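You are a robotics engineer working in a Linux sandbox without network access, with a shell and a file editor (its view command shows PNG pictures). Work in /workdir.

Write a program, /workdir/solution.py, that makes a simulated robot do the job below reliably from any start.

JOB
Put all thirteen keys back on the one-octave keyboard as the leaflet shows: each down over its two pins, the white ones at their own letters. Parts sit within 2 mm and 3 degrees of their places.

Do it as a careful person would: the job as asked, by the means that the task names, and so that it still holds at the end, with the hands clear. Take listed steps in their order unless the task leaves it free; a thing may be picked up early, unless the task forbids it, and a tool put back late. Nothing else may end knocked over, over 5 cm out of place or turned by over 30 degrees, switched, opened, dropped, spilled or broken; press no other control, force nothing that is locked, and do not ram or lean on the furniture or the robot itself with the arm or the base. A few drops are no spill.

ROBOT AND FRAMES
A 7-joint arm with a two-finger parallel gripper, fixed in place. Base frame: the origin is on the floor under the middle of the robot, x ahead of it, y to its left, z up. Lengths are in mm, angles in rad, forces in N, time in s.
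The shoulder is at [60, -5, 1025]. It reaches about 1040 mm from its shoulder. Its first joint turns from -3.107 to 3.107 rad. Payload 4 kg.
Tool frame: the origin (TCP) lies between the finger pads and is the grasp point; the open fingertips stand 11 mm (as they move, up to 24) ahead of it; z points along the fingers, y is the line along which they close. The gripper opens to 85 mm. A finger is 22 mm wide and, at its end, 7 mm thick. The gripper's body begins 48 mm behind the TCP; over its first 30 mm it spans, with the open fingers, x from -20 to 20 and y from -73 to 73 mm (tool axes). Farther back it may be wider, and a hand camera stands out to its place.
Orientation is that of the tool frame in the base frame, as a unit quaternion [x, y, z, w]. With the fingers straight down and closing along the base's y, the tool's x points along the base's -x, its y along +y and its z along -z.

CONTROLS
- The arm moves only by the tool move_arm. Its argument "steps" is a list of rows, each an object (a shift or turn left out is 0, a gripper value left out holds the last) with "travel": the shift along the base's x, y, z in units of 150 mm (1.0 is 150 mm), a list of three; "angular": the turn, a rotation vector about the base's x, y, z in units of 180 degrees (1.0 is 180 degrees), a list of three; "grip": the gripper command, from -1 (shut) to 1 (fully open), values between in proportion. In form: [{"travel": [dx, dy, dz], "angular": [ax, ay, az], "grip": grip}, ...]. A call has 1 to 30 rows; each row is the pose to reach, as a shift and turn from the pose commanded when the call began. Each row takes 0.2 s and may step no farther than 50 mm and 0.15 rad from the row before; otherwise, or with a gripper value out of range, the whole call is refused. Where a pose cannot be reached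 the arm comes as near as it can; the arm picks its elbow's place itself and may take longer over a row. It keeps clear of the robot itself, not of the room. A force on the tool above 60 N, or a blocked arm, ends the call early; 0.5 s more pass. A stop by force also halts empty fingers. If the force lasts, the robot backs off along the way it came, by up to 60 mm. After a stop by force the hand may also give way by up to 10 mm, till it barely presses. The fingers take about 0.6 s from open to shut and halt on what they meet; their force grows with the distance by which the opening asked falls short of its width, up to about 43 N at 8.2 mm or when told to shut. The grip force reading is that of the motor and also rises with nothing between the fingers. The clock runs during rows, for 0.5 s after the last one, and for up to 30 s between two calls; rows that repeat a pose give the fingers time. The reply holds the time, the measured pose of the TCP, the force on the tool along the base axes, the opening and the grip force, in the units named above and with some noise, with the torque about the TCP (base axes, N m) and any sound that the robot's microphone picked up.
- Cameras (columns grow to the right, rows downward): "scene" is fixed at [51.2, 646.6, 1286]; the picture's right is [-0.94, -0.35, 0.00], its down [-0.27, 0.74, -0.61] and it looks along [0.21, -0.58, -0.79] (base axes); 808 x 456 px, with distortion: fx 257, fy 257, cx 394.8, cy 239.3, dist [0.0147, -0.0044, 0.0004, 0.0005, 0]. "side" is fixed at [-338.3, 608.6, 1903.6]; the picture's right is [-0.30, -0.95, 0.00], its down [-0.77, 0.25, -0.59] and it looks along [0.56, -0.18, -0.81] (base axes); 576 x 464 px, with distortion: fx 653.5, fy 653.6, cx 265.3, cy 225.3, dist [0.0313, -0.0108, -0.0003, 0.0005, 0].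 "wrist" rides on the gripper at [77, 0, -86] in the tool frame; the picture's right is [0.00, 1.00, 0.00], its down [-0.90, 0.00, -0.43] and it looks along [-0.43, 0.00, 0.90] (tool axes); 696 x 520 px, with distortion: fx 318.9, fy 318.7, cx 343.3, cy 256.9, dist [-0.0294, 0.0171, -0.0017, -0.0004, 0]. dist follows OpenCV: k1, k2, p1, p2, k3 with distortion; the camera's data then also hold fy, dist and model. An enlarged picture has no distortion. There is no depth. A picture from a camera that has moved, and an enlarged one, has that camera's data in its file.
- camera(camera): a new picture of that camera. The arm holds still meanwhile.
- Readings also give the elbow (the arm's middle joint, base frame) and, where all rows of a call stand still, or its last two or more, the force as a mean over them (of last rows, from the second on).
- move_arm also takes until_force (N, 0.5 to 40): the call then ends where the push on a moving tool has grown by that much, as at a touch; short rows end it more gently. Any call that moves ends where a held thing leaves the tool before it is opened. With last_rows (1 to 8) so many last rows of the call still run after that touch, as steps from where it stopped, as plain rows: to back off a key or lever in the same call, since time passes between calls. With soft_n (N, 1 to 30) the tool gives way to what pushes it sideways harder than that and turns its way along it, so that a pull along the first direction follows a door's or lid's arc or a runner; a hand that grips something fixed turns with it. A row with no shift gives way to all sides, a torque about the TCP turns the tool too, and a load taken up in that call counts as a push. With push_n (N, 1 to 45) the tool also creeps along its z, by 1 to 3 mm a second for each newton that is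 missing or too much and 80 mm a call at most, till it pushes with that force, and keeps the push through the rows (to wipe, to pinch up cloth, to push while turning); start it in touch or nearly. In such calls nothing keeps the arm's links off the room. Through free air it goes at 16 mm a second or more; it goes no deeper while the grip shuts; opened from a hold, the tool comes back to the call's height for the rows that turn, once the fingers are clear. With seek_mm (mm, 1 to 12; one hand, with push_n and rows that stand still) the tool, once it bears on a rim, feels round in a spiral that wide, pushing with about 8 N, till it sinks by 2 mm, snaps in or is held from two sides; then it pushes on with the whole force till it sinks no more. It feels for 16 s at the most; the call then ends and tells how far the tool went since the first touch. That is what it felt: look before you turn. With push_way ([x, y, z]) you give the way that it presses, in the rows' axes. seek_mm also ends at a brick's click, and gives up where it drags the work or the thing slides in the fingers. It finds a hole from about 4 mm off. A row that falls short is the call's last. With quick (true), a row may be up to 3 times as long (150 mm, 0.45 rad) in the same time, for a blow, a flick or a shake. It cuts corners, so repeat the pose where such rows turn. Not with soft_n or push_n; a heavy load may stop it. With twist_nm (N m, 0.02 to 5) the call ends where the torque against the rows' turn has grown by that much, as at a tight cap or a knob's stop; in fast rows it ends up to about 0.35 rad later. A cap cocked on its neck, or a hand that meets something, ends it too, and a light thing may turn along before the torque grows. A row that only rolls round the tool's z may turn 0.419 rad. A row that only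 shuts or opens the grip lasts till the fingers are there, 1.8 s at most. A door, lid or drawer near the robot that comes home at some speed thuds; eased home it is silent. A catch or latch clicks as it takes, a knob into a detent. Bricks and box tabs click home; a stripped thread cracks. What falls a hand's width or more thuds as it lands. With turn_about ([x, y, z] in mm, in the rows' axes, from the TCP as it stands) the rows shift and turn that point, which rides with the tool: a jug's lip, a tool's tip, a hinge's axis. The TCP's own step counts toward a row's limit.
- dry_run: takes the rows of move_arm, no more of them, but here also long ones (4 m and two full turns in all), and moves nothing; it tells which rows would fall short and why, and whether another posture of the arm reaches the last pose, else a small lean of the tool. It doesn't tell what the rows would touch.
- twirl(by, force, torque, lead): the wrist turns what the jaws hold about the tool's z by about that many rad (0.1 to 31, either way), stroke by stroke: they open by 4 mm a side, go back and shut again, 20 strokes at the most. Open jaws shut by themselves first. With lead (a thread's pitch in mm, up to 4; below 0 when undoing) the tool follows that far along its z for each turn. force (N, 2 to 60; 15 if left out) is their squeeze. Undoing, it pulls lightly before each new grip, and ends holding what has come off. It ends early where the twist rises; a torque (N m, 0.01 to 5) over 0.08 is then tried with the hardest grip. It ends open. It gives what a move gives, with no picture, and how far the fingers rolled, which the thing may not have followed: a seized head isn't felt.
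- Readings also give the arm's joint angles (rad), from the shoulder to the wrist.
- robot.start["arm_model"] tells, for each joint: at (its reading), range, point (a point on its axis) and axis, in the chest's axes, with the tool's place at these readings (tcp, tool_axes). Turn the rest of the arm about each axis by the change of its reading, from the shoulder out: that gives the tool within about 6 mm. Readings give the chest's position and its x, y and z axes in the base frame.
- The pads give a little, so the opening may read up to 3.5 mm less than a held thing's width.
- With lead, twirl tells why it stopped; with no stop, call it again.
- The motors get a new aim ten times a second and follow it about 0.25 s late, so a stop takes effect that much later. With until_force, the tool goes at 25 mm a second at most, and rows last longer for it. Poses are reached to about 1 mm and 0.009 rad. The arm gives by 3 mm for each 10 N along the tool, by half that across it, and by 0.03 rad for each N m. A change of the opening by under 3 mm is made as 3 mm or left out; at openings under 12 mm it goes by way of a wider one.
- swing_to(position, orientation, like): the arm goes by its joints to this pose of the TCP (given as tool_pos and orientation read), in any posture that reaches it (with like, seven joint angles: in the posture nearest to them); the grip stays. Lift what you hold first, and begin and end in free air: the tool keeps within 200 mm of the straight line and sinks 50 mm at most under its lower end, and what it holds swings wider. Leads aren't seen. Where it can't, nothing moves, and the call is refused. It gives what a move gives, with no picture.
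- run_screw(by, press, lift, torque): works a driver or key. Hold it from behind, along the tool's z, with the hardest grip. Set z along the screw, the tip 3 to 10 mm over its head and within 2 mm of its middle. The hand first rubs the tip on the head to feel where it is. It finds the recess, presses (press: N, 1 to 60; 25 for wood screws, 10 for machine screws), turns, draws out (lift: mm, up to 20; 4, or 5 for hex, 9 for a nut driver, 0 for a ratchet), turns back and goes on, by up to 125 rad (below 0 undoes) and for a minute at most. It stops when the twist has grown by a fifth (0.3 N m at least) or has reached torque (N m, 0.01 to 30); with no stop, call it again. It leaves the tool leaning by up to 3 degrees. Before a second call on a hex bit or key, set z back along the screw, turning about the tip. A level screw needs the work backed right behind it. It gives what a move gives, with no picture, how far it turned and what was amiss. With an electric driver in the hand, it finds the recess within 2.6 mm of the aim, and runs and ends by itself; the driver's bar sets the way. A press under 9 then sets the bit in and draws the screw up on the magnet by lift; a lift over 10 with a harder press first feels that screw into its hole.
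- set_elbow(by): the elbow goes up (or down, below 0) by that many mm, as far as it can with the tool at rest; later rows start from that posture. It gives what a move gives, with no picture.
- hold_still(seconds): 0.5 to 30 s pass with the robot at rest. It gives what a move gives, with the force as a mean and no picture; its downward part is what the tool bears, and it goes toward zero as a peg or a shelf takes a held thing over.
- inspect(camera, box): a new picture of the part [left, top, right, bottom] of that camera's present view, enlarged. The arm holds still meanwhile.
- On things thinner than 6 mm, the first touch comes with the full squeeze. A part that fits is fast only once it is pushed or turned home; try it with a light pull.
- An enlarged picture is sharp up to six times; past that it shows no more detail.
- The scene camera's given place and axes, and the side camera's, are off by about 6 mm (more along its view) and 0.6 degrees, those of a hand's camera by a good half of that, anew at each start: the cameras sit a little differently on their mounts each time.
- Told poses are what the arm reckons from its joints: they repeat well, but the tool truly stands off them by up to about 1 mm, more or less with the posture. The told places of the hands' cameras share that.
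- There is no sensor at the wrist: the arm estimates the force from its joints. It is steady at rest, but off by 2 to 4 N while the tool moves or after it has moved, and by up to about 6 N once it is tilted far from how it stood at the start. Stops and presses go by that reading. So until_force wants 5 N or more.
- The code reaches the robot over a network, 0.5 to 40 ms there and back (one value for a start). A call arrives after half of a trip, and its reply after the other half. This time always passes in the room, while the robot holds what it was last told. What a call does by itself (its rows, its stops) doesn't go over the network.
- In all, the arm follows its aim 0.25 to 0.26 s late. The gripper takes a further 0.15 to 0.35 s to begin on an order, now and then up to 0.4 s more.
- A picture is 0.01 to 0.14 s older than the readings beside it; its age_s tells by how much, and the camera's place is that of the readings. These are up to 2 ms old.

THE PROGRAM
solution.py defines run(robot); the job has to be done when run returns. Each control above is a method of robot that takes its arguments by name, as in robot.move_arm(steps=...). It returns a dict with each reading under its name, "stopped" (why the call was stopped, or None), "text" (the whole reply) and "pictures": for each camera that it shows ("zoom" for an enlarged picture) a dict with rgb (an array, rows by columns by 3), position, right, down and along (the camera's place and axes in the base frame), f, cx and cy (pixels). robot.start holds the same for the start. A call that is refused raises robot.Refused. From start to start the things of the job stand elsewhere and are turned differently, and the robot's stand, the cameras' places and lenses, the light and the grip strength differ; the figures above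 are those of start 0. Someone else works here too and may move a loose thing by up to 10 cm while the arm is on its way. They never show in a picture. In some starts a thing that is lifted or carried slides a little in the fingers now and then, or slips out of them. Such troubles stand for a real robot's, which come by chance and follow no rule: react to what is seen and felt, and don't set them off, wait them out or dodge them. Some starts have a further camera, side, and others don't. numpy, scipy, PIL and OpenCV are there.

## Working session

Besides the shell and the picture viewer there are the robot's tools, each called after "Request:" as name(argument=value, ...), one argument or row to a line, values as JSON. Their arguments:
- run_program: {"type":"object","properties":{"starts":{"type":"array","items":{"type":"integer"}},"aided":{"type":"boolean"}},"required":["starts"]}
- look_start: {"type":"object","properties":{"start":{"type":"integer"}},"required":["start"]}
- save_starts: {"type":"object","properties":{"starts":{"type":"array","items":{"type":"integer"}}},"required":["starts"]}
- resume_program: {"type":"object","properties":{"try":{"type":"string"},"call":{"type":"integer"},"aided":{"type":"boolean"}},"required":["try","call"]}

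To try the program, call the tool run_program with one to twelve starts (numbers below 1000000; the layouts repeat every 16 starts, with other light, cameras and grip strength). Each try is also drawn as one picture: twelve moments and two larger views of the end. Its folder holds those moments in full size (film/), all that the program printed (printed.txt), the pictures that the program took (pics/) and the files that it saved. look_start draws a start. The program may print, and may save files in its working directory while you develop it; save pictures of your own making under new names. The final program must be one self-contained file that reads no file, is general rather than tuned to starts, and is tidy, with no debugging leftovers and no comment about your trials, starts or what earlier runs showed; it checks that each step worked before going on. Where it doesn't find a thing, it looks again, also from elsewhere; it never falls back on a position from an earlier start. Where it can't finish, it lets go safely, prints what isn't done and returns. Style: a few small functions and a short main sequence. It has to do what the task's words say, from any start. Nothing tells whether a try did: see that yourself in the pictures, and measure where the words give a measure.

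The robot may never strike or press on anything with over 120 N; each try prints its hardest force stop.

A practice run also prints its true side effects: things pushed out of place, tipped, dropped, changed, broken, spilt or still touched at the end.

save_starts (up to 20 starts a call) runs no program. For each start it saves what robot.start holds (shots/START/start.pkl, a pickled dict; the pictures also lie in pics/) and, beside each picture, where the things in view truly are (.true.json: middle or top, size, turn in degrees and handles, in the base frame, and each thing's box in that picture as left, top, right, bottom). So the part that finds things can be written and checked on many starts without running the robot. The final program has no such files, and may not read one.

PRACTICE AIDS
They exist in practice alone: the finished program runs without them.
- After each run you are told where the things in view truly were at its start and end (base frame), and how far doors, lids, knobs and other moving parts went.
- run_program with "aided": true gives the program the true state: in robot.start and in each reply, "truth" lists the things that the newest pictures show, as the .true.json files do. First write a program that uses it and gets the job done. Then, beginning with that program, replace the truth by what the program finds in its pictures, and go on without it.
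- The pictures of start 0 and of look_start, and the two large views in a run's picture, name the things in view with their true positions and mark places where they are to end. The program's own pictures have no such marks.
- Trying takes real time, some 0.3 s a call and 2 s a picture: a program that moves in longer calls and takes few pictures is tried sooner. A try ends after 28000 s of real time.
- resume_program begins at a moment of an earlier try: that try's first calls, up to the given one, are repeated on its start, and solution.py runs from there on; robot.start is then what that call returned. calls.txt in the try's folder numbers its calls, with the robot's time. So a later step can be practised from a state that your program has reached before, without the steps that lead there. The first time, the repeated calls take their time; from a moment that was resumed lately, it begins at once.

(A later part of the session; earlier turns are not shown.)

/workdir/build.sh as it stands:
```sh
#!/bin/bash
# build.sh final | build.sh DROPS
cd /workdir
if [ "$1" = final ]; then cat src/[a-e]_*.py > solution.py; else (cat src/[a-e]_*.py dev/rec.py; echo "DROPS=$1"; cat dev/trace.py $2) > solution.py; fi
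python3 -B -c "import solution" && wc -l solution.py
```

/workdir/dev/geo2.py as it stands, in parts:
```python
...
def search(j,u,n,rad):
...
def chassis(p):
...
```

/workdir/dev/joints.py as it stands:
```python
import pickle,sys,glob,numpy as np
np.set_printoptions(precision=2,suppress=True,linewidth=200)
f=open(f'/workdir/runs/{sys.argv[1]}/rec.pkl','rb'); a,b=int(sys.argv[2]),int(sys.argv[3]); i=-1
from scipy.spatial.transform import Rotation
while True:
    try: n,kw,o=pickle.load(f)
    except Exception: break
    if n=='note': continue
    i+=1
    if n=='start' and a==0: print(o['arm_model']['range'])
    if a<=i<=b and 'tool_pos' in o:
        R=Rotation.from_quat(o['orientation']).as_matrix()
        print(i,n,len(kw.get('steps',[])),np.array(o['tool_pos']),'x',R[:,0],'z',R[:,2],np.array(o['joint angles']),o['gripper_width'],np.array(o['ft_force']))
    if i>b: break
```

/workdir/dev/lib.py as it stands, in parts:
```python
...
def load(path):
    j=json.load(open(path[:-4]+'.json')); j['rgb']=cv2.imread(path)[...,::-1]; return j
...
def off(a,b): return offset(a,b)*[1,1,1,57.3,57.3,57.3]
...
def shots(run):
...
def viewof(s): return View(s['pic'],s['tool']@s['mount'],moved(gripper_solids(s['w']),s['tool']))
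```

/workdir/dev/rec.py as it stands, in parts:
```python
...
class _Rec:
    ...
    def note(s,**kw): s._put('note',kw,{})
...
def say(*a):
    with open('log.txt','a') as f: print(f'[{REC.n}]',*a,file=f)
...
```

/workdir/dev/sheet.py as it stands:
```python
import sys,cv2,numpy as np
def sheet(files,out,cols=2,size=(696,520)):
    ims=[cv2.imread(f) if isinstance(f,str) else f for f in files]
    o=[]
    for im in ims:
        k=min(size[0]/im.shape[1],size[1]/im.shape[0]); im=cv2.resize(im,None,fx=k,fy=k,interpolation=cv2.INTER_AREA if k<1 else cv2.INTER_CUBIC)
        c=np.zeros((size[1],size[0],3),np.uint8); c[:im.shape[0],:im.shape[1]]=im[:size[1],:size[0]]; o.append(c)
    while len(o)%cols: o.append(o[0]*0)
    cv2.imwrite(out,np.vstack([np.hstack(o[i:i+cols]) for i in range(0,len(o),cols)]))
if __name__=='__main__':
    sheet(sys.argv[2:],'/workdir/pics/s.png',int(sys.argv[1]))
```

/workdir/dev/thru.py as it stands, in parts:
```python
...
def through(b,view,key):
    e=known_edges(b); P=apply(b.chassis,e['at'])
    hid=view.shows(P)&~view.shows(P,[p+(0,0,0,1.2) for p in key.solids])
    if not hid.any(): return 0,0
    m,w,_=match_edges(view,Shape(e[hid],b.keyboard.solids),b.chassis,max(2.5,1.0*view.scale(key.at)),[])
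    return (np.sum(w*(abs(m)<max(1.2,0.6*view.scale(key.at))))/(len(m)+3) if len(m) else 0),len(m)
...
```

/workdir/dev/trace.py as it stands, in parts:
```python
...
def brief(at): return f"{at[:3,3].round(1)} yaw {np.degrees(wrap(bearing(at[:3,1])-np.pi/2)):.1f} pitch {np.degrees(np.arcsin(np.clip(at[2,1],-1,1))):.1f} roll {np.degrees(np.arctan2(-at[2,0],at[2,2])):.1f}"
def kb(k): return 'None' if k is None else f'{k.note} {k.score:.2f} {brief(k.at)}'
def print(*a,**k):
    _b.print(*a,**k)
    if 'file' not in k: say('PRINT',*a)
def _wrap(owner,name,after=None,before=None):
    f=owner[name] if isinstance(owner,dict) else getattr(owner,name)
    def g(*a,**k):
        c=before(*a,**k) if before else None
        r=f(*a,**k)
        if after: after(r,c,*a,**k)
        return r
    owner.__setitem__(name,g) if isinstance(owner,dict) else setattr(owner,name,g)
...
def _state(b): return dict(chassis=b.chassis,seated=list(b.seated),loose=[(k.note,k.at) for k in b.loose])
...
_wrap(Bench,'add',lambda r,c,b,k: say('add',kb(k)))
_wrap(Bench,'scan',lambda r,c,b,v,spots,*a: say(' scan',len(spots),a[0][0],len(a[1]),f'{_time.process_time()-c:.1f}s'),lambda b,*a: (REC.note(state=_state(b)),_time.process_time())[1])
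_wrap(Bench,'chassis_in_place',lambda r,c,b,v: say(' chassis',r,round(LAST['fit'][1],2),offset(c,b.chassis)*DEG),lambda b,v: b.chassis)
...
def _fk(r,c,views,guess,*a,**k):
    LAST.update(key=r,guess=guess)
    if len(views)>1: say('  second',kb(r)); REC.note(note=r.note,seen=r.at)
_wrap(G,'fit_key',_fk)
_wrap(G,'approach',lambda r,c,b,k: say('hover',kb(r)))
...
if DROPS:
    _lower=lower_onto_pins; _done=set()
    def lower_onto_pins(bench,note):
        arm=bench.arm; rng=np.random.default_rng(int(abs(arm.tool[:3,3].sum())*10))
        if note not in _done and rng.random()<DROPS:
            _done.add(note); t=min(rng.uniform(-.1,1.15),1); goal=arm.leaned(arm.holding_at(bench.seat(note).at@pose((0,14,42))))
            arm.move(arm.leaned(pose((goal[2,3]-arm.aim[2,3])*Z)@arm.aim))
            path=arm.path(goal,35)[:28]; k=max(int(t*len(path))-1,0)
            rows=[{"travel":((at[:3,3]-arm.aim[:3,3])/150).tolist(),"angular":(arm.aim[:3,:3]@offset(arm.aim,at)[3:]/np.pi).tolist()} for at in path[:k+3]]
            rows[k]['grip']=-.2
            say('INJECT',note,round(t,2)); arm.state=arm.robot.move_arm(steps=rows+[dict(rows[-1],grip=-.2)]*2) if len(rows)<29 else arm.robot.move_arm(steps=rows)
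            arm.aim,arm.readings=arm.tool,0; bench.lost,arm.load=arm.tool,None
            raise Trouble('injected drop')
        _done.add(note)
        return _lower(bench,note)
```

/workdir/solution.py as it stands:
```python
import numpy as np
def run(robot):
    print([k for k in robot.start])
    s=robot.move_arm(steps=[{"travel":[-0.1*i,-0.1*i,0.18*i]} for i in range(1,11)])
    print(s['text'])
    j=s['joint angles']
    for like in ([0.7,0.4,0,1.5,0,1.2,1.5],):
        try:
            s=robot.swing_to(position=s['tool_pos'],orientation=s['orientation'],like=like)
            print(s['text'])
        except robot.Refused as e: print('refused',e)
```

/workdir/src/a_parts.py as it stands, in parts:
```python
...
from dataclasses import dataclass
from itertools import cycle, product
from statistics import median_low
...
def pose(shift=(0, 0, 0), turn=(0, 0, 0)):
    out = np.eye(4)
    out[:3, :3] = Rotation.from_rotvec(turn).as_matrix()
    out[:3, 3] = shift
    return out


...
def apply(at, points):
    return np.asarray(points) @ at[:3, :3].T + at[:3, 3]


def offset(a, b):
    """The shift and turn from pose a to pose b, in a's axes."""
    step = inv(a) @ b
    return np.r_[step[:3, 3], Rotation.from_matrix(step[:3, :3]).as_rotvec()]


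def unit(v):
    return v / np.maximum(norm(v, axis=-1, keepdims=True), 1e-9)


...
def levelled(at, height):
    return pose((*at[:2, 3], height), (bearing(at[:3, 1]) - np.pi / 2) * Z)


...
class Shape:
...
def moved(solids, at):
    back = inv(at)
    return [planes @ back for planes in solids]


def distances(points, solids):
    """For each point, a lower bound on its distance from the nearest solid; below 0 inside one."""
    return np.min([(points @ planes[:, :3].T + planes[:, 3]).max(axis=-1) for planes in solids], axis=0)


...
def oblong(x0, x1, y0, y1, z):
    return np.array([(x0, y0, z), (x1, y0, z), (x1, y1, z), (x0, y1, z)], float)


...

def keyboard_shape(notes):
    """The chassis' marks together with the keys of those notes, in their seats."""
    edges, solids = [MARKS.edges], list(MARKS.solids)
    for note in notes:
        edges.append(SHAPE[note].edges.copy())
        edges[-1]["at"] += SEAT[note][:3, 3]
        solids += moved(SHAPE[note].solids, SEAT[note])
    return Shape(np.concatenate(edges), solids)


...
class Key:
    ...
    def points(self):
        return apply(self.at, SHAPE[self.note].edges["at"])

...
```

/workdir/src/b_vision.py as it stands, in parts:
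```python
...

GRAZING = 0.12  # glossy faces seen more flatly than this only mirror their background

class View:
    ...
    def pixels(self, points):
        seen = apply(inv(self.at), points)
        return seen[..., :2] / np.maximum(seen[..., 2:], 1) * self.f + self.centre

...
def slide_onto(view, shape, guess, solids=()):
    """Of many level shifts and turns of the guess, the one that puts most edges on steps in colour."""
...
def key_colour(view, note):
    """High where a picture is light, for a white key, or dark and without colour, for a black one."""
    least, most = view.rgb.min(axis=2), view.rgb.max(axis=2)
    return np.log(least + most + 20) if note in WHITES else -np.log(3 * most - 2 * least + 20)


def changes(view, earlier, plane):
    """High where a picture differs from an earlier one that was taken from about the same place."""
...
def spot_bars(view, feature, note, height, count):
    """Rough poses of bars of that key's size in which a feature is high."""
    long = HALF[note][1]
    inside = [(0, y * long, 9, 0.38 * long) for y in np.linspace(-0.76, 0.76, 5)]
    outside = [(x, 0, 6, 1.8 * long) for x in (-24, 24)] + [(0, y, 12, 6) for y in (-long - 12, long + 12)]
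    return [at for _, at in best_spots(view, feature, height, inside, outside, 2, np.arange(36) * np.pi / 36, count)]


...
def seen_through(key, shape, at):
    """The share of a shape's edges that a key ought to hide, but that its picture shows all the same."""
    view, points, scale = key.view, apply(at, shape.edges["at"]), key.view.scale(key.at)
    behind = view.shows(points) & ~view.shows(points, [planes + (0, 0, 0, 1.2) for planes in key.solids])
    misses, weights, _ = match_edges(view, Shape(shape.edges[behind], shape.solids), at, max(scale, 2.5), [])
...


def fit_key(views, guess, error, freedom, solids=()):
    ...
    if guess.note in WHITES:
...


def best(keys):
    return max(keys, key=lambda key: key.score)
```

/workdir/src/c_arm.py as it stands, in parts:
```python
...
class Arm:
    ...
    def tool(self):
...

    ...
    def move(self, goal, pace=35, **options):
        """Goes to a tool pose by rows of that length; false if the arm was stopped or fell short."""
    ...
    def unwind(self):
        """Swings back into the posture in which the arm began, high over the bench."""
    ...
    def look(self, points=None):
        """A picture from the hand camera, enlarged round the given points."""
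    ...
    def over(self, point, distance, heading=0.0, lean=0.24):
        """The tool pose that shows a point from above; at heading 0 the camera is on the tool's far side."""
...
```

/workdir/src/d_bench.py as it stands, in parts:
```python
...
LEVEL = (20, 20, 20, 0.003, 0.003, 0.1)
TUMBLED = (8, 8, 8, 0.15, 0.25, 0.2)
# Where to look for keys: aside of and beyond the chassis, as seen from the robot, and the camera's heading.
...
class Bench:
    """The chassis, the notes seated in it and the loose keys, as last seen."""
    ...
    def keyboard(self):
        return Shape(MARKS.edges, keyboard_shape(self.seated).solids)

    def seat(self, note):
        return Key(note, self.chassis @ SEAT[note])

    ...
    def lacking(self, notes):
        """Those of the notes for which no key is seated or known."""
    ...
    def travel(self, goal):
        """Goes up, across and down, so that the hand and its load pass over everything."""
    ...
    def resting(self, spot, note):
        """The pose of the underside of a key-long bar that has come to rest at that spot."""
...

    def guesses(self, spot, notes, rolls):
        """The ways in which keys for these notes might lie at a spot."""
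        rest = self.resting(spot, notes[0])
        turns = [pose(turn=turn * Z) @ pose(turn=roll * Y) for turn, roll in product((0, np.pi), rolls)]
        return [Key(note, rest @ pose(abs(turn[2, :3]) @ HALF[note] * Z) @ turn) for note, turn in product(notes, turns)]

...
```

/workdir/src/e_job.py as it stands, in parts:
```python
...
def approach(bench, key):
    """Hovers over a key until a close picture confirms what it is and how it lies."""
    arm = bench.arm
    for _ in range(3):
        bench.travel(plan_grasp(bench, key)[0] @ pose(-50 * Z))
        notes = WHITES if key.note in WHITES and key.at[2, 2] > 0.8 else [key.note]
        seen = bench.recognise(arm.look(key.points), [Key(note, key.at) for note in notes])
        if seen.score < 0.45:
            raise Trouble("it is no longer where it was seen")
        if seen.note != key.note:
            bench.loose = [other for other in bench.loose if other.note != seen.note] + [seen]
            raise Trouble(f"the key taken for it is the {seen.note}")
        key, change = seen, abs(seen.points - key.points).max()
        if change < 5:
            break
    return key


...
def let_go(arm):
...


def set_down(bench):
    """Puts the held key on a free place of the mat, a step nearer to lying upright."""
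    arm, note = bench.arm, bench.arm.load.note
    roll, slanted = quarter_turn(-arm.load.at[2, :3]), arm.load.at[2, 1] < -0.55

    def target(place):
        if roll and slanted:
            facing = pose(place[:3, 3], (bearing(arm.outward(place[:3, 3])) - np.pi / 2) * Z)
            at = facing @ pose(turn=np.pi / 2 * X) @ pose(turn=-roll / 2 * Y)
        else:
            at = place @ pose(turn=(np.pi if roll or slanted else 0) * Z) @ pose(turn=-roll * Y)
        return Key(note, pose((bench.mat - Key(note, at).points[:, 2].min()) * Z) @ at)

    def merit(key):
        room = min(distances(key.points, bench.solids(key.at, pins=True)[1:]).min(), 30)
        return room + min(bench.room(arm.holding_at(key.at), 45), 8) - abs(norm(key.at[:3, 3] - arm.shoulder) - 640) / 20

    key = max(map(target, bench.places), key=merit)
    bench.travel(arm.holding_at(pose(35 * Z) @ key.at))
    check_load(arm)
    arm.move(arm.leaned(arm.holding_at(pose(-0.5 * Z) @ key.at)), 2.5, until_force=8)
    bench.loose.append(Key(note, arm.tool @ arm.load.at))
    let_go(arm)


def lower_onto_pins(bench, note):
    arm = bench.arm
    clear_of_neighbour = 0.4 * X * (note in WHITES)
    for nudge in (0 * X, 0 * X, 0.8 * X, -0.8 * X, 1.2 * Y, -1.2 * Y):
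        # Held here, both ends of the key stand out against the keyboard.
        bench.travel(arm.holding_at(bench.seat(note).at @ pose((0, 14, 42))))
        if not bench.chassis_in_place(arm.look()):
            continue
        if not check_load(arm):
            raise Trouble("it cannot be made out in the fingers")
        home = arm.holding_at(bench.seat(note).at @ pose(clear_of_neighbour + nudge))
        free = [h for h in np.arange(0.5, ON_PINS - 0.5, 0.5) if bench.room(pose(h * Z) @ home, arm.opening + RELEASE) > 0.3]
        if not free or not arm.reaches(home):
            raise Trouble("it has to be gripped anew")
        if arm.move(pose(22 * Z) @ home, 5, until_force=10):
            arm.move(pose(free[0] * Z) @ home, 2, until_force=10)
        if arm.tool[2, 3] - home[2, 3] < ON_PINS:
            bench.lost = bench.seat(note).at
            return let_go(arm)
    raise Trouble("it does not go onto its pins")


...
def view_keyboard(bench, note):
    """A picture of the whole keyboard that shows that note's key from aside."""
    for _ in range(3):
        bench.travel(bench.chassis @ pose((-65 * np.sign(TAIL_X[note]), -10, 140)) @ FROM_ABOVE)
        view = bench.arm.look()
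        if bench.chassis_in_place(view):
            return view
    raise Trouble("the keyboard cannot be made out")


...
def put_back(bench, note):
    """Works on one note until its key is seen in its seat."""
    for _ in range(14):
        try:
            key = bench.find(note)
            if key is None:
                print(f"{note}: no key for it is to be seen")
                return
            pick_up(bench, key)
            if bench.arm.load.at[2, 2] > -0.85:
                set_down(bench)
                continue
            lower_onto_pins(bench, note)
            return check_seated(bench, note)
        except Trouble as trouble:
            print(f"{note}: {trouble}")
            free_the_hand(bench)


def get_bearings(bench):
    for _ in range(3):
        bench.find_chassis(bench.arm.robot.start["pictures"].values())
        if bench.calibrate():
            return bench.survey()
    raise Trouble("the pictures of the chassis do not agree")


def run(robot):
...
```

```bash
cd /workdir; cat > dev/ed.py <<'E'
A,B,C,D,E=[f'/workdir/src/{n}.py' for n in ('a_parts','b_vision','c_arm','d_bench','e_job')]
T='/workdir/dev/trace.py'
def sub(path, old, new):
    s=open(path).read(); assert s.count(old)==1,(path,old,s.count(old)); open(path,'w').write(s.replace(old,new))
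def between(path, start, end, new):
    s=open(path).read(); assert s.count(start)==1,(start,s.count(start)); i=s.index(start); j=s.index(end,i) if end else len(s)
    open(path,'w').write(s[:i]+new+s[j:])
E
cd dev; python3 - <<'EOF'
from ed import *
between(D,'    def guesses(self, spot, notes, rolls):',None,'''    def guesses(self, spot, notes, faces):
        """The ways in which keys for these notes might lie at a spot, with any of so many faces up."""
        rest = self.resting(spot, notes[0])
        turns = [pose(turn=turn * Z) @ pose(turn=2 * np.pi * face / faces * Y) for turn in (0, np.pi) for face in range(faces)]
        return [Key(note, rest @ pose(abs(turn[2, :3]) @ HALF[note] * Z) @ turn) for note, turn in product(notes, turns)]

    def measure(self, views, guess, error):
        """Fits a loose key to pictures. It can neither lie inside another thing nor let the keyboard show through."""
        solids = self.solids(guess.at)
        key = fit_key(views, guess, error, TUMBLED, solids)
        key.score -= 1.5 * max(seen_through(key, keyboard_shape(*self.seated), self.chassis) - 0.15, 0)
        key.score -= 0.1 * max(-3 - distances(key.points, solids).min(), 0)
        return key

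    def recognise(self, view, guesses):
        """The best fit to the picture from these rough guesses."""
        solids = self.solids(guesses[0].at)
        slid = [Key(guess.note, slide_onto(view, SHAPE[guess.note], guess.at, solids)) for guess in guesses]
        return best(self.measure([view], guess, 4) for guess in slid)

    def add(self, key):
        self.loose.append(key)
        if key.note in WHITES and key.at[2, 2] > 0.995 and abs(key.points[:, 2].min() - self.mat) < 2.5:
            outward = key.at[:3, 1] @ self.arm.outward(key.at[:3, 3]) > 0
            self.places.append(levelled(key.at, self.mat) @ pose(turn=(0 if outward else np.pi) * Z))

    def scan(self, view, colour, faces):
        """Adds the lacking keys of one colour that are plain to see beside the keyboard; returns doubtful ones."""
        def kinds():
            return self.lacking(colour)[:None if colour is WHITES else 1]

        def wanted(at):
            unclaimed = all(distances(at[:3, 3], key.solids) > 4 for key in self.loose)
            return kinds() and unclaimed and self.off_keyboard(at) > 0 and unit(view.at[:3, 3] - at[:3, 3])[2] > 0.7

        spots = filter(wanted, spot_bars(view, key_colour(view, colour[0]), colour[0], self.mat + 14, 25))
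        rough = [self.recognise(view, self.guesses(spot, kinds()[:1] + kinds()[1:][-1:], faces)) for spot in spots]
        doubtful = []
        for key in ranked(rough)[:6]:
            if key.score > 0.35 and wanted(key.at):
                key = self.recognise(self.arm.look(key.points), self.guesses(key.at, kinds(), faces))
                if key.score > 0.8:
                    self.add(key)
                elif key.score > 0.45:
                    doubtful.append(key)
        return doubtful

    def second_look(self, key, faces):
        """Adds a doubtful key if a picture from elsewhere bears it out."""
        arm, centre = self.arm, key.at[:3, 3]
        if SHAPE[key.note] in map(SHAPE.get, self.lacking(NOTES)) and distances(centre, self.solids(key.at)) > 2:
            aside = 110 * np.cross(Z, arm.outward(centre))
            self.travel(arm.over(centre + aside * np.sign(aside @ (centre - key.view.at[:3, 3])), 380))
            views = [key.view, arm.look(key.points)]
            key = hunt(partial(self.measure, views), [key, *self.guesses(key.at, [key.note], faces)], TUMBLED, 20)
            if key.score > 0.55:
                self.add(key)

    def look_for(self, colours, faces):
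        """Looks for lacking keys from where the hand is."""
        view = self.arm.look()
        for key in ranked([key for colour in colours for key in self.scan(view, colour, faces)]):
            self.second_look(key, faces)

    def beside_keyboard(self, side):
        """The tool pose that shows the whole keyboard from its low (-1) or high (1) side."""
        return self.chassis @ pose((65 * side, -10, 140)) @ FROM_ABOVE

    def search_keyboard(self, note):
        """Looks for a key that has fallen on the keyboard, where its picture has changed."""
        arm, side = self.arm, np.sign(offset(self.chassis, self.earlier.at)[0])
        self.travel(self.earlier.at @ inv(arm.camera.at))
        view = arm.look()
        changed = changes(view, self.earlier, pose(35 * Z) @ self.chassis)
        spots = [at for at in spot_bars(view, changed, note, self.mat + 42, 4) if self.off_keyboard(at) < 15]
        if not spots:
            return
        region = apply(spots[0], oblong(-25, 25, -1.1, 1.1, 0) * (1, HALF[note][1], 1))
        views = [arm.look(region)]
        self.travel(self.beside_keyboard(-side))
        views.append(arm.look(region))

        def measure(guess, error):
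            key = self.measure(views, guess, error)
            columns, rows = view.pixels(key.points).clip(0, view.size - 1).astype(int).T
            key.score -= max(0.7 - changed[rows, columns].mean(), 0)
            return key

        key = hunt(measure, self.guesses(spots[0], [note], 8), TUMBLED, 120)
        if key.score > 0.45:
            self.add(key)

    def go_to_station(self):
        aside, beyond, heading = next(self.tour)
        out = self.arm.outward(self.chassis[:3, 3])
        self.travel(self.arm.over(self.chassis[:3, 3] + aside * np.cross(Z, out) + beyond * out, 360, heading))

    def survey(self):
        self.travel(self.beside_keyboard(1))
        self.earlier = self.arm.look()
        for _ in range(4):
            self.go_to_station()
            self.look_for((WHITES, BLACKS), faces=1)

    def find(self, note):
        """A loose key for that note, the nearest to the keyboard; searches while one of its kind is lacking."""
        colour, kind = (WHITES, [note]) if note in WHITES else (BLACKS, BLACKS)
        lost, self.lost = self.chassis if self.lost is None else self.lost, None
        if self.lacking(kind) and self.off_keyboard(lost) < 90:
            self.search_keyboard(note)
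        if self.lacking(kind):
            self.travel(self.arm.over(levelled(lost, self.mat)[:3, 3], 340))
            self.look_for([colour], faces=4)
        for _ in STATIONS:
            if self.lacking(kind):
                self.go_to_station()
                self.look_for([colour], faces=4)
        keys = [key for key in self.loose if SHAPE[key.note] is SHAPE[note]]
        return min(keys, key=lambda key: self.off_keyboard(key.at) + 500 * key.at[2, 2], default=None)
''')
sub(D,'''    def seat(self, note):''','''    def off_keyboard(self, at):
        """How far a pose lies beside the chassis; below 0 over it."""
        return (abs(offset(self.chassis, at)[:2]) - (125, 92)).max()

    def seat(self, note):''')
sub(D,'keyboard_shape(self.seated).solids','keyboard_shape(*self.seated).solids')
sub(A,'def keyboard_shape(notes):','@lru_cache\ndef keyboard_shape(*notes):')
sub(A,'from itertools import','from functools import lru_cache, partial\nfrom itertools import')
sub(B,'''def best(keys):
    return max(keys, key=lambda key: key.score)
''','''def ranked(keys):
    return sorted(keys, key=lambda key: -key.score)


def best(keys):
    return ranked(keys)[0]


def hunt(measure, guesses, freedom, effort):
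    """Fits a key from each guess and then, until one fits well, from chance variations of ever fewer fits."""
    keys = ranked(measure(guess, 4) for guess in guesses)
    for count in (16, 8, 4, 2):
        keys = ranked(keys)[:count]
        for i in np.arange(effort) % len(keys):
            if best(keys).score < 0.8:
                varied = keys[i].at @ pose(*np.split(CHANCE.normal(0, freedom) / 2, 2))
                keys[i] = best([keys[i], measure(Key(keys[i].note, varied), 2)])
    return best(keys)
''')
sub(B,'''GRAZING = 0.12 ''','''CHANCE = np.random.default_rng(0)
GRAZING = 0.12 ''')
sub(D,'TUMBLED = (8, 8, 8, 0.15, 0.25, 0.2)','TUMBLED = (8, 8, 8, 0.14, 0.5, 0.14)')
sub(E,'''        seen = bench.recognise(arm.look(key.points), [Key(note, key.at) for note in notes])
''','''        seen = bench.recognise(arm.look(key.points), [Key(note, key.at) for note in notes])
        unmoved = hunt(partial(bench.measure, [key.view, seen.view]), [key, seen], TUMBLED, 6)
        seen = unmoved if unmoved.score > seen.score - 0.15 else seen
''')
sub(E,'''    bench.loose.append(Key(note, arm.tool @ arm.load.at))
    let_go(arm)
''','''    key = Key(note, arm.tool @ arm.load.at)
    let_go(arm)
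    key.view = arm.look(key.points)
    bench.loose.append(key)
''')
sub(E,'''        if arm.move(pose(22 * Z) @ home, 5, until_force=10):
            arm.move(pose(free[0] * Z) @ home, 2, until_force=10)
        if arm.tool[2, 3] - home[2, 3] < ON_PINS:
''','''        with suppress(Trouble):  # a key that slips out here may still land on its pins
            if arm.move(pose(22 * Z) @ home, 5, until_force=10):
                arm.move(pose(free[0] * Z) @ home, 2, until_force=10)
        if arm.tool[2, 3] - home[2, 3] < ON_PINS or arm.opening < 6:
''')
sub(E,'bench.travel(bench.chassis @ pose((-65 * np.sign(TAIL_X[note]), -10, 140)) @ FROM_ABOVE)','bench.travel(bench.beside_keyboard(-np.sign(TAIL_X[note])))')
sub(E,'''        try:
            key = bench.find(note)
''','''        try:
            if bench.arm.wrist_flipped:
                bench.arm.unwind()
            key = bench.find(note)
''')
# tracing
sub(T,"""_wrap(Bench,'scan',lambda r,c,b,v,spots,*a: say(' scan',len(spots),a[0][0],len(a[1]),f'{_time.process_time()-c:.1f}s'),lambda b,*a: (REC.note(state=_state(b)),_time.process_time())[1])""",
"""_wrap(Bench,'scan',None,lambda b,*a: REC.note(state=_state(b)))
_wrap(Bench,'search_keyboard',lambda r,c,b,n: REC.note(kbsearch=n,state=c),lambda b,n: (say('SEARCH KEYBOARD'),_state(b))[1])
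def _hunt(r,c,m,g,fr,effort):
    if effort>10: say('  hunt',effort,kb(r),f'{_time.process_time()-c:.1f}s')
    REC.note(note=r.note,seen=r.at)
_wrap(G,'hunt',_hunt,lambda *a: _time.process_time())
_wrap(Arm,'unwind',lambda r,c,a: say('UNWIND',np.array(c),np.array(a.state['joint angles'])),lambda a: a.state['joint angles'])""")
sub(T,"""    if len(views)>1: say('  second',kb(r)); REC.note(note=r.note,seen=r.at)\n""","")
sub(T,"""f'{k.note} {k.score:.2f} {brief(k.at)}'""","""f'{k.note} {k.score:.2f} {brief(k.at)}'+_err(k)
def _err(k):
    T=REC.truth
    if not T: return ''
    T=T['things'] if isinstance(T,dict) else T
    c=apply(k.at,((HEAD_X[k.note]-TAIL_X[k.note]) if k.note in WHITES else 0,0,0))
    return ' err %.0f'%min([norm(np.array(t['centre'])-c) for t in T if t['name'].startswith('white' if k.note in WHITES else 'black')]+[99])""")
sub(T,"""        if note not in _done and rng.random()<DROPS:
            _done.add(note); t=min(rng.uniform(-.1,1.15),1);""","""        if _done.count(note)<MAXDROPS and rng.random()<DROPS:
            _done.append(note); t=min(rng.uniform(TMIN,1.1),1);""")
sub(T,"_done=set()","_done=[]; MAXDROPS=1; TMIN=-.1")
sub(T,"        _done.add(note)\n","        _done.append(note)\n")
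sub('/workdir/dev/rec.py',"s.n=0;","s.n=0; s.truth=None;")
sub('/workdir/dev/rec.py',"s.n+=1;","s.n+=1; s.truth=out.get('truth');")
EOF
cat > resume_blacks.py <<'E'

# resumed with the white keys seated
MAXDROPS=2; TMIN=.65
_init=Bench.__init__
def _i(self,arm): _init(self,arm); self.seated=list(WHITES)
Bench.__init__=_i
_pb=put_back
def put_back(bench,note):
    if note not in bench.seated: _pb(bench,note)
_run2=run
def run(robot):
    robot.start['pictures']={**robot.camera(camera='wrist')['pictures'],**robot.camera(camera='scene')['pictures']}
    s=robot.move_arm(steps=[{'travel':[-.05*i,-.05*i,.1*i]} for i in range(1,11)])
    robot.start.update({k:s[k] for k in ('tool_pos','orientation','joint angles')})
    _run2(robot)
E
cd ..; python3 dev/joints.py 010_start122 311 316; ./build.sh 1 dev/resume_blacks.py
```

```text
311 move_arm 6 [587.4 357.9 853.4] x [0.7  0.71 0.  ] z [-0.  0. -1.] [ 0.56  0.95 -0.1   0.97  0.08  1.22  0.15] 29.6 [ 0.8 -1.1 -2.5]
312 move_arm 3 [587.4 357.8 853.3] x [0.7  0.71 0.  ] z [-0.  0. -1.] [ 0.56  0.95 -0.1   0.97  0.08  1.22  0.15] 85.3 [ 0.7 -1.2 -2.5]
313 move_arm 6 [476.8 456.6 886.3] x [0.7  0.71 0.  ] z [ 0.  0. -1.] [ 0.79  0.87 -0.1   1.03  0.08  1.24 -0.08] 85.3 [ 1.3 -1.2 -1. ]
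316 move_arm 5 [457.2 584.4 835.4] x [ 0.71  0.71 -0.01] z [ 0.   -0.01 -1.  ] [ 0.96  1.22 -0.07  0.42  0.07  1.5  -0.2 ] 85.3 [ 0.  -2.  -0.9]
1234 solution.py
```

```bash
cd /workdir; python3 - <<'E'
L=open('dev/resume_blacks.py').read().split('\n')
i=[k for k,l in enumerate(L) if "robot.start['pictures']" in l][0]
L[i],L[i+1]=L[i+1],L[i]
open('dev/resume_blacks.py','w').write('\n'.join(L))
E
./build.sh 1 dev/resume_blacks.py
```

```text
1234 solution.py
```

Request:
resume_program(
  try="010_start122",
  call=313,
  aided=true,
)

```text
start 122: the program ran to its end; ended at 500 s after 46 calls; force stops 0; side effects: none; picture: runs/012_start122/film.png
truly, at the start (base frame, mm): keyboard chassis middle [530.0, 417.0, 764.0], turned -45.0 degrees; white key middle [628.0, 202.0, 755.0], turned -45.0 degrees; white key middle [315.0, 515.0, 755.0], turned -45.0 degrees; white key middle [739.0, 107.0, 755.0], turned -162.0 degrees; white key middle [242.0, 588.0, 755.0], turned -45.0 degrees; white key middle [352.0, 478.0, 755.0], turned -45.0 degrees; white key middle [665.0, 165.0, 755.0], turned -45.0 degrees; white key middle [279.0, 552.0, 755.0], turned -45.0 degrees; white key middle [591.0, 239.0, 755.0], turned -45.0 degrees; black key middle [372.0, 669.0, 761.0], turned -45.0 degrees; black key middle [414.0, 626.0, 761.0], turned -45.0 degrees; black key middle [457.0, 584.0, 761.0], turned -45.0 degrees; black key middle [708.0, 333.0, 761.0], turned -45.0 degrees; black key middle [754.0, 287.0, 761.0], turned -45.0 degrees; work mat middle [518.0, 404.0, 743.0], turned -45.0 degrees
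truly, at the end (base frame, mm): keyboard chassis middle [530.0, 417.0, 764.0], turned -45.0 degrees; white key middle [459.0, 463.0, 775.0], turned -45.0 degrees; white key middle [476.0, 447.0, 775.0], turned -45.0 degrees; white key middle [492.0, 430.0, 775.0], turned -45.0 degrees; white key middle [509.0, 413.0, 775.0], turned -45.0 degrees; white key middle [526.0, 397.0, 775.0], turned -45.0 degrees; white key middle [542.0, 379.0, 775.0], turned -45.0 degrees; white key middle [559.0, 363.0, 775.0], turned -45.0 degrees; white key middle [576.0, 347.0, 775.0], turned -45.0 degrees; black key middle [372.0, 669.0, 761.0], turned -45.0 degrees; black key middle [414.0, 627.0, 761.0], turned -45.0 degrees; black key middle [457.0, 584.0, 761.0], turned -45.0 degrees; black key middle [708.0, 333.0, 761.0], turned -45.0 degrees; black key middle [754.0, 287.0, 761.0], turned -45.0 degrees; work mat middle [518.0, 404.0, 743.0], turned -45.0 degrees; leaflet middle [726.0, 636.0, 873.0], turned -47.0 degrees
Stopped: the pictures of the chassis do not agree
Not done: C#, D#, F#, G#, A#
```

```bash
cd /workdir; head -24 runs/012_start122/log.txt | cut -c1-160; head -9 runs/010_start122/log.txt | cut -c1-160;  head -9 runs/010_start105/log.txt | cut -c1-160; grep -h " chassis " runs/010_start1*/log.txt | cut -c1-30 | tr '\n' ' '
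```

```text
[2] sight 0.58 [530.4 417.3 741.4] yaw -44.8 pitch 0.0 roll 0.0
[4] sight 0.18 [584.6 424.3 714.7] yaw -132.4 pitch 0.0 roll 0.0
[6] sight 0.67 [529.9 416.8 742.6] yaw -44.6 pitch -0.1 roll -0.0
[8] sight 0.86 [533.  417.9 740.7] yaw -44.8 pitch 1.9 roll 0.1
[10] sight 0.84 [529.3 416.5 741.9] yaw -44.8 pitch 1.0 roll -0.0
[12] sight 0.91 [531.1 418.5 738.8] yaw -44.7 pitch 2.9 roll -0.0
[14] sight 0.86 [530.  418.1 740.9] yaw -44.7 pitch 1.9 roll -0.2
[16] sight 0.88 [530.2 420.3 739.9] yaw -44.8 pitch 2.3 roll -0.1
[16] rms 1.33 [ 0.59 -0.1   0.06] [-0.46  0.17  0.13]
[16] mount False [ 77.58   0.2  -84.16] [529.9 416.8 742.6] yaw -44.6 pitch 0.0 roll -0.0
[18] sight 0.67 [529.8 416.9 742. ] yaw -44.6 pitch 0.1 roll 0.1
[20] sight 0.88 [533.2 418.4 740.5] yaw -44.8 pitch 2.2 roll 0.1
[22] sight 0.87 [529.9 416.5 743. ] yaw -44.8 pitch 0.5 roll -0.2
[24] sight 0.91 [531.2 418.2 739.4] yaw -44.9 pitch 2.4 roll -0.2
[26] sight 0.87 [529.4 418.3 741.1] yaw -44.8 pitch 1.5 roll -0.0
[28] sight 0.87 [530.6 420.7 740. ] yaw -44.8 pitch 2.3 roll -0.2
[28] rms 1.34 [ 0.42 -0.04  0.09] [-0.35 -0.02  0.27]
[28] mount False [ 77.58   0.2  -84.16] [529.8 416.9 742.6] yaw -44.6 pitch 0.0 roll -0.0
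[30] sight 0.69 [530.  416.9 742.2] yaw -44.7 pitch 0.1 roll 0.1
[32] sight 0.86 [533.1 417.9 741. ] yaw -44.7 pitch 1.8 roll 0.1
[34] sight 0.89 [529.6 416.2 742.5] yaw -44.8 pitch 0.5 roll -0.1
[36] sight 0.92 [530.7 418.2 738.6] yaw -44.8 pitch 2.7 roll -0.2
[38] sight 0.87 [529.  417.7 742. ] yaw -44.8 pitch 0.9 roll -0.1
[40] sight 0.86 [530.6 420.1 740.2] yaw -44.8 pitch 2.1 roll -0.2
[2] sight 0.79 [530.6 415.1 741.4] yaw -44.9 pitch 0.1 roll -0.0
[4] sight 0.89 [534.2 416.9 743.3] yaw -44.8 pitch 0.7 roll 0.2
[6] sight 0.9 [529.1 414.7 742.9] yaw -44.8 pitch 0.3 roll -0.2
[8] sight 0.93 [531.  416.1 741.3] yaw -44.9 pitch 1.1 roll -0.3
[10] sight 0.93 [528.  416.2 742.5] yaw -44.9 pitch 0.2 roll -0.2
[12] sight 0.91 [527.5 419.2 742.4] yaw -44.9 pitch 0.1 roll -0.2
[12] rms 0.36 [0.09 0.05 0.01] [-0.32 -0.15 -0.04]
[12] mount True [ 80.34  -0.37 -87.59] [530.2 417.7 746.2] yaw -44.9 pitch 0.0 roll -0.0
[15]   recognise 16 C 0.97 [624.3 205.7 755.6] yaw -44.8 pitch -0.4 roll 4.0
[2] sight 0.79 [482.9 416.8 745.5] yaw -141.9 pitch -0.0 roll 0.1
[4] sight 0.9 [479.9 415.1 744.6] yaw -141.9 pitch 0.3 roll 0.1
[6] sight 0.9 [482.6 416.4 745.2] yaw -141.9 pitch -0.3 roll 0.1
[8] sight 0.88 [482.8 416.9 746. ] yaw -141.9 pitch -0.2 roll 0.5
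[10] sight 0.93 [484.1 415.4 745.5] yaw -142.0 pitch -0.2 roll 0.1
[12] sight 0.93 [484.1 413.5 745.6] yaw -142.0 pitch -0.1 roll 0.1
[12] rms 0.25 [-0.05 -0.01  0.03] [-0.14  0.11  0.01]
[12] mount True [ 75.77   0.68 -85.72] [481.7 413.9 746.6] yaw -141.9 pitch 0.0 roll -0.0
[15]   recognise 16 high C 0.97 [555.4 274.1 754.5] yaw -45.1 pitch 0.6 roll 0.1
[70]  chassis True 0.92 [0.15  [78]  chassis True 0.88 [-0.42 [109]  chassis True 0.9 [ 0.41 [117]  chassis True 0.84 [-0.3 [159]  chassis True 0.88 [ 0.0 [167]  chassis True 0.86 [-0.3 [196]  chassis True 0.91 [ 0.3 [204]  chassis True 0.87 [ 0.0 [215]  chassis True 0.92 [ 0.0 [223]  chassis True 0.85 [-0.2 [251]  chassis True 0.9 [ 0.14 [259]  chassis True 0.8 [-0.06 [270]  chassis True 0.86 [ 0.0 [278]  chassis True 0.8 [-0.11 [352]  chassis True 0.87 [ 0.0 [360]  chassis True 0.82 [ 0.4 [830]  chassis True 0.93 [-0.2 [838]  chassis True 0.88 [-0.0 [872]  chassis True 0.9 [ 0.15 [880]  chassis True 0.9 [ 0.14 [132]  chassis True 0.89 [0.28 [140]  chassis True 0.86 [-0.4 [151]  chassis True 0.88 [0.41 [159]  chassis True 0.81 [-0.2 [188]  chassis True 0.89 [ 0.2 [196]  chassis True 0.8 [-0.06 [207]  chassis True 0.89 [-0.0 [215]  chassis True 0.86 [-0.1 [226]  chassis True 0.88 [0.12 [234]  chassis True 0.81 [ 0.0 [263]  chassis True 0.86 [ 0.1 [271]  chassis True 0.75 [-0.0 [287]  chassis True 0.85 [-0.1 [295]  chassis True 0.77 [0.07 [306]  chassis True 0.85 [ 0.0 [314]  chassis True 0.81 [-0.1 
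```

```bash
cd /workdir/dev; cat > t1.py <<'E'
from lib import *
import re
for run in ('010_start105',):
    S={s['call']:s for s in shots(run)}; seated=[]
    for l in open(f'../runs/{run}/log.txt'):
        c=int(l[1:l.index(']')])
        m=re.search(r'placed (.*) True True',l)
        if m: seated.append(m.group(1))
        if '  chassis ' in l:
            s=S[c]; v=viewof(s); kb=keyboard_shape(*seated); nx=S.get(c+1,{})
            hid=moved(SHAPE[nx['note']].solids,nx['seen']) if 'held' in nx else []
            o=[]
            for sh in (Shape(MARKS.edges,kb.solids),kb):
                at,sc=fit([v],sh,s['ch'],3,(3,3,1,.003,.003,.02),hid); o+=[round(sc,2),off(s['ch'],at)[[0,1,2,5]]]
            print(c,len(seated),*o)
E
python3 t1.py
```

```text
70 0 0.92 [0.15 0.35 0.27 0.02] 0.92 [0.15 0.35 0.27 0.02]
78 0 0.88 [-0.27  0.04 -0.24  0.05] 0.88 [-0.27  0.04 -0.24  0.05]
109 1 0.9 [0.14 0.29 0.04 0.03] 0.9 [ 0.19  0.26 -0.01  0.05]
117 1 0.84 [-0.22  0.08 -0.44 -0.08] 0.81 [-0.27  0.07 -0.4  -0.09]
159 2 0.88 [-0.13  0.05  0.18 -0.05] 0.81 [-0.22  0.02  0.43 -0.05]
167 2 0.86 [-0.45 -0.12 -0.43  0.04] 0.85 [-0.49 -0.19 -0.24  0.03]
196 3 0.9 [-0.06  0.31  0.02 -0.09] 0.87 [-0.19  0.3   0.33 -0.11]
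204 3 0.87 [ 0.01  0.08 -0.45  0.  ] 0.84 [-0.03  0.05 -0.38 -0.01]
215 4 0.92 [ 0.09  0.1   0.06 -0.  ] 0.81 [ 0.    0.03  0.32 -0.03]
223 4 0.84 [-0.19  0.26  0.07  0.04] 0.88 [-0.47  0.41  0.3  -0.  ]
251 5 0.9 [-0.06  0.1  -0.28  0.05] 0.79 [-0.1   0.02 -0.13  0.04]
259 5 0.81 [-0.13  0.44 -0.19  0.02] 0.85 [-0.47  0.56  0.08 -0.02]
270 6 0.87 [-0.09  0.29 -0.51 -0.06] 0.73 [-0.15  0.23 -0.44 -0.06]
278 6 0.81 [-0.2   0.1  -0.19  0.04] 0.85 [-0.5   0.19  0.01  0.  ]
352 7 0.88 [-0.13  0.28 -0.27 -0.  ] 0.75 [-0.26  0.21 -0.31 -0.03]
360 7 0.82 [ 0.29  0.41  0.21 -0.04] 0.83 [-0.    0.56  0.28 -0.09]
830 8 0.93 [ 0.06  0.56 -0.07 -0.08] 0.81 [-0.06  0.51  0.07 -0.12]
838 8 0.88 [ 0.02  0.16  0.04 -0.03] 0.83 [-0.19  0.21  0.24 -0.09]
872 9 0.9 [ 0.18  0.64 -0.08 -0.11] 0.74 [-0.    0.63 -0.22 -0.16]
880 9 0.9 [0.32 0.6  0.29 0.  ] 0.82 [ 0.13  0.68  0.33 -0.06]
```

```bash
cd /workdir/dev; cat > mkresume.py <<'E'
import pickle,sys
f=open(f'/workdir/runs/{sys.argv[1]}/rec.pkl','rb')
while True:
    n,kw,o=pickle.load(f)
    if n=='note' and 'mount' in kw: break
open('cal.py','w').write(f'''
def get_bearings(bench):
    bench.arm.camera.at=np.array({kw['mount'].tolist()}); bench.chassis=np.array({kw['chassis'].tolist()})
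    REC.note(mount=bench.arm.camera.at,chassis=bench.chassis)
    out=bench.arm.outward(bench.chassis[:3,3])
    bench.places=[pose((x,y,bench.mat),-np.pi/4*Z) for x,y in PLACES]
    bench.survey()
''')
import re
P=[tuple(map(float,re.search(r'\[ *([\d.-]+) +([\d.-]+)',l[l.index('add'):]).groups())) for l in open(f'/workdir/runs/{sys.argv[1]}/log.txt') if ' add ' in l and '#' not in l][:8]
open('cal.py','a').write(f'PLACES={P}\n')
E
python3 mkresume.py 010_start122; cd ..; ./build.sh 1 "dev/cal.py dev/resume_blacks.py"
```

```text
1242 solution.py
```

Request:
resume_program(
  try="010_start122",
  call=313,
  aided=true,
)

```text
start 122: the program crashed; ended at 1181 s after 442 calls; force stops 0; side effects: key black5 is still touched; picture: runs/013_start122/film.png
truly, at the start (base frame, mm): keyboard chassis middle [530.0, 417.0, 764.0], turned -45.0 degrees; white key middle [628.0, 202.0, 755.0], turned -45.0 degrees; white key middle [315.0, 515.0, 755.0], turned -45.0 degrees; white key middle [739.0, 107.0, 755.0], turned -162.0 degrees; white key middle [242.0, 588.0, 755.0], turned -45.0 degrees; white key middle [352.0, 478.0, 755.0], turned -45.0 degrees; white key middle [665.0, 165.0, 755.0], turned -45.0 degrees; white key middle [279.0, 552.0, 755.0], turned -45.0 degrees; white key middle [591.0, 239.0, 755.0], turned -45.0 degrees; black key middle [372.0, 669.0, 761.0], turned -45.0 degrees; black key middle [414.0, 626.0, 761.0], turned -45.0 degrees; black key middle [457.0, 584.0, 761.0], turned -45.0 degrees; black key middle [708.0, 333.0, 761.0], turned -45.0 degrees; black key middle [754.0, 287.0, 761.0], turned -45.0 degrees; work mat middle [518.0, 404.0, 743.0], turned -45.0 degrees
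truly, at the end (base frame, mm): keyboard chassis middle [530.0, 417.0, 764.0], turned -45.0 degrees; white key middle [459.0, 462.0, 775.0], turned -45.0 degrees; white key middle [476.0, 446.0, 775.0], turned -45.0 degrees; white key middle [492.0, 430.0, 775.0], turned -45.0 degrees; white key middle [509.0, 413.0, 775.0], turned -45.0 degrees; white key middle [526.0, 396.0, 775.0], turned -45.0 degrees; white key middle [542.0, 379.0, 775.0], turned -45.0 degrees; white key middle [559.0, 363.0, 775.0], turned -45.0 degrees; white key middle [576.0, 347.0, 775.0], turned -45.0 degrees; black key middle [372.0, 669.0, 761.0], turned -45.0 degrees; black key middle [540.0, 415.0, 792.0], turned -45.0 degrees; black key middle [484.0, 474.0, 781.0], turned -45.0 degrees; black key middle [504.0, 455.0, 781.0], turned -45.0 degrees; black key middle [533.0, 429.0, 809.0], turned -46.0 degrees; work mat middle [518.0, 404.0, 743.0], turned -45.0 degrees; leaflet middle [726.0, 636.0, 873.0], turned -47.0 degrees
 "solution.py", line 1099, in put_back
    lower_onto_pins(bench, note)
    ~~~~~~~~~~~~~~~^^^^^^^^^^^^^
  File "solution.py", line 1219, in lower_onto_pins
    return _lower(bench,note)
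  File "solution.py", line 1026, in lower_onto_pins
    raise Trouble("it does not go onto its pins")
<run_path>.Trouble: it does not go onto its pins

During handling of the above exception, another exception occurred:

Traceback (most recent call last):
  File "solution.py", line 1242, in run
    _run2(robot)
    ~~~~~^^^^^^^
  File "solution.py", line 1151, in run
    REC=_Rec(robot); _run(REC)
                     ~~~~^^^^^
  File "solution.py", line 1119, in run
    put_back(bench, note)
    ~~~~~~~~^^^^^^^^^^^^^
  File "solution.py", line 1236, in put_back
    if note not in bench.seated: _pb(bench,note)
                                 ~~~^^^^^^^^^^^^
  File "solution.py", line 1103, in put_back
    free_the_hand(bench)
    ~~~~~~~~~~~~~^^^^^^^
  File "solution.py", line 1075, in free_the_hand
    return set_down(bench)
  File "solution.py", line 1172, in g
    r=f(*a,**k)
  File "solution.py", line 996, in set_down
    key = max(map(target, bench.places), key=merit)
  File "solution.py", line 993, in merit
    room = min(distances(key.points, bench.solids(key.at, pins=True)[1:]).min(), 30)
               ~~~~~~~~~^^^^^^^^^^^^^^^^^^^^^^^^^^^^^^^^^^^^^^^^^^^^^^^^^
  File "solution.py", line 109, in distances
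    return np.min([(points @ planes[:, :3].T + planes[:, 3]).max(axis=-1) for planes in solids], axis=0)
           ~~~~~~^^^^^^^^^^^^^^^^^^^^^^^^^^^^^^^^^^^^^^^^^^^^^^^^^^^^^^^^^^^^^^^^^^^^^^^^^^^^^^^^^^^^^^^
ValueError: zero-size array to reduction operation minimum which has no identity
```

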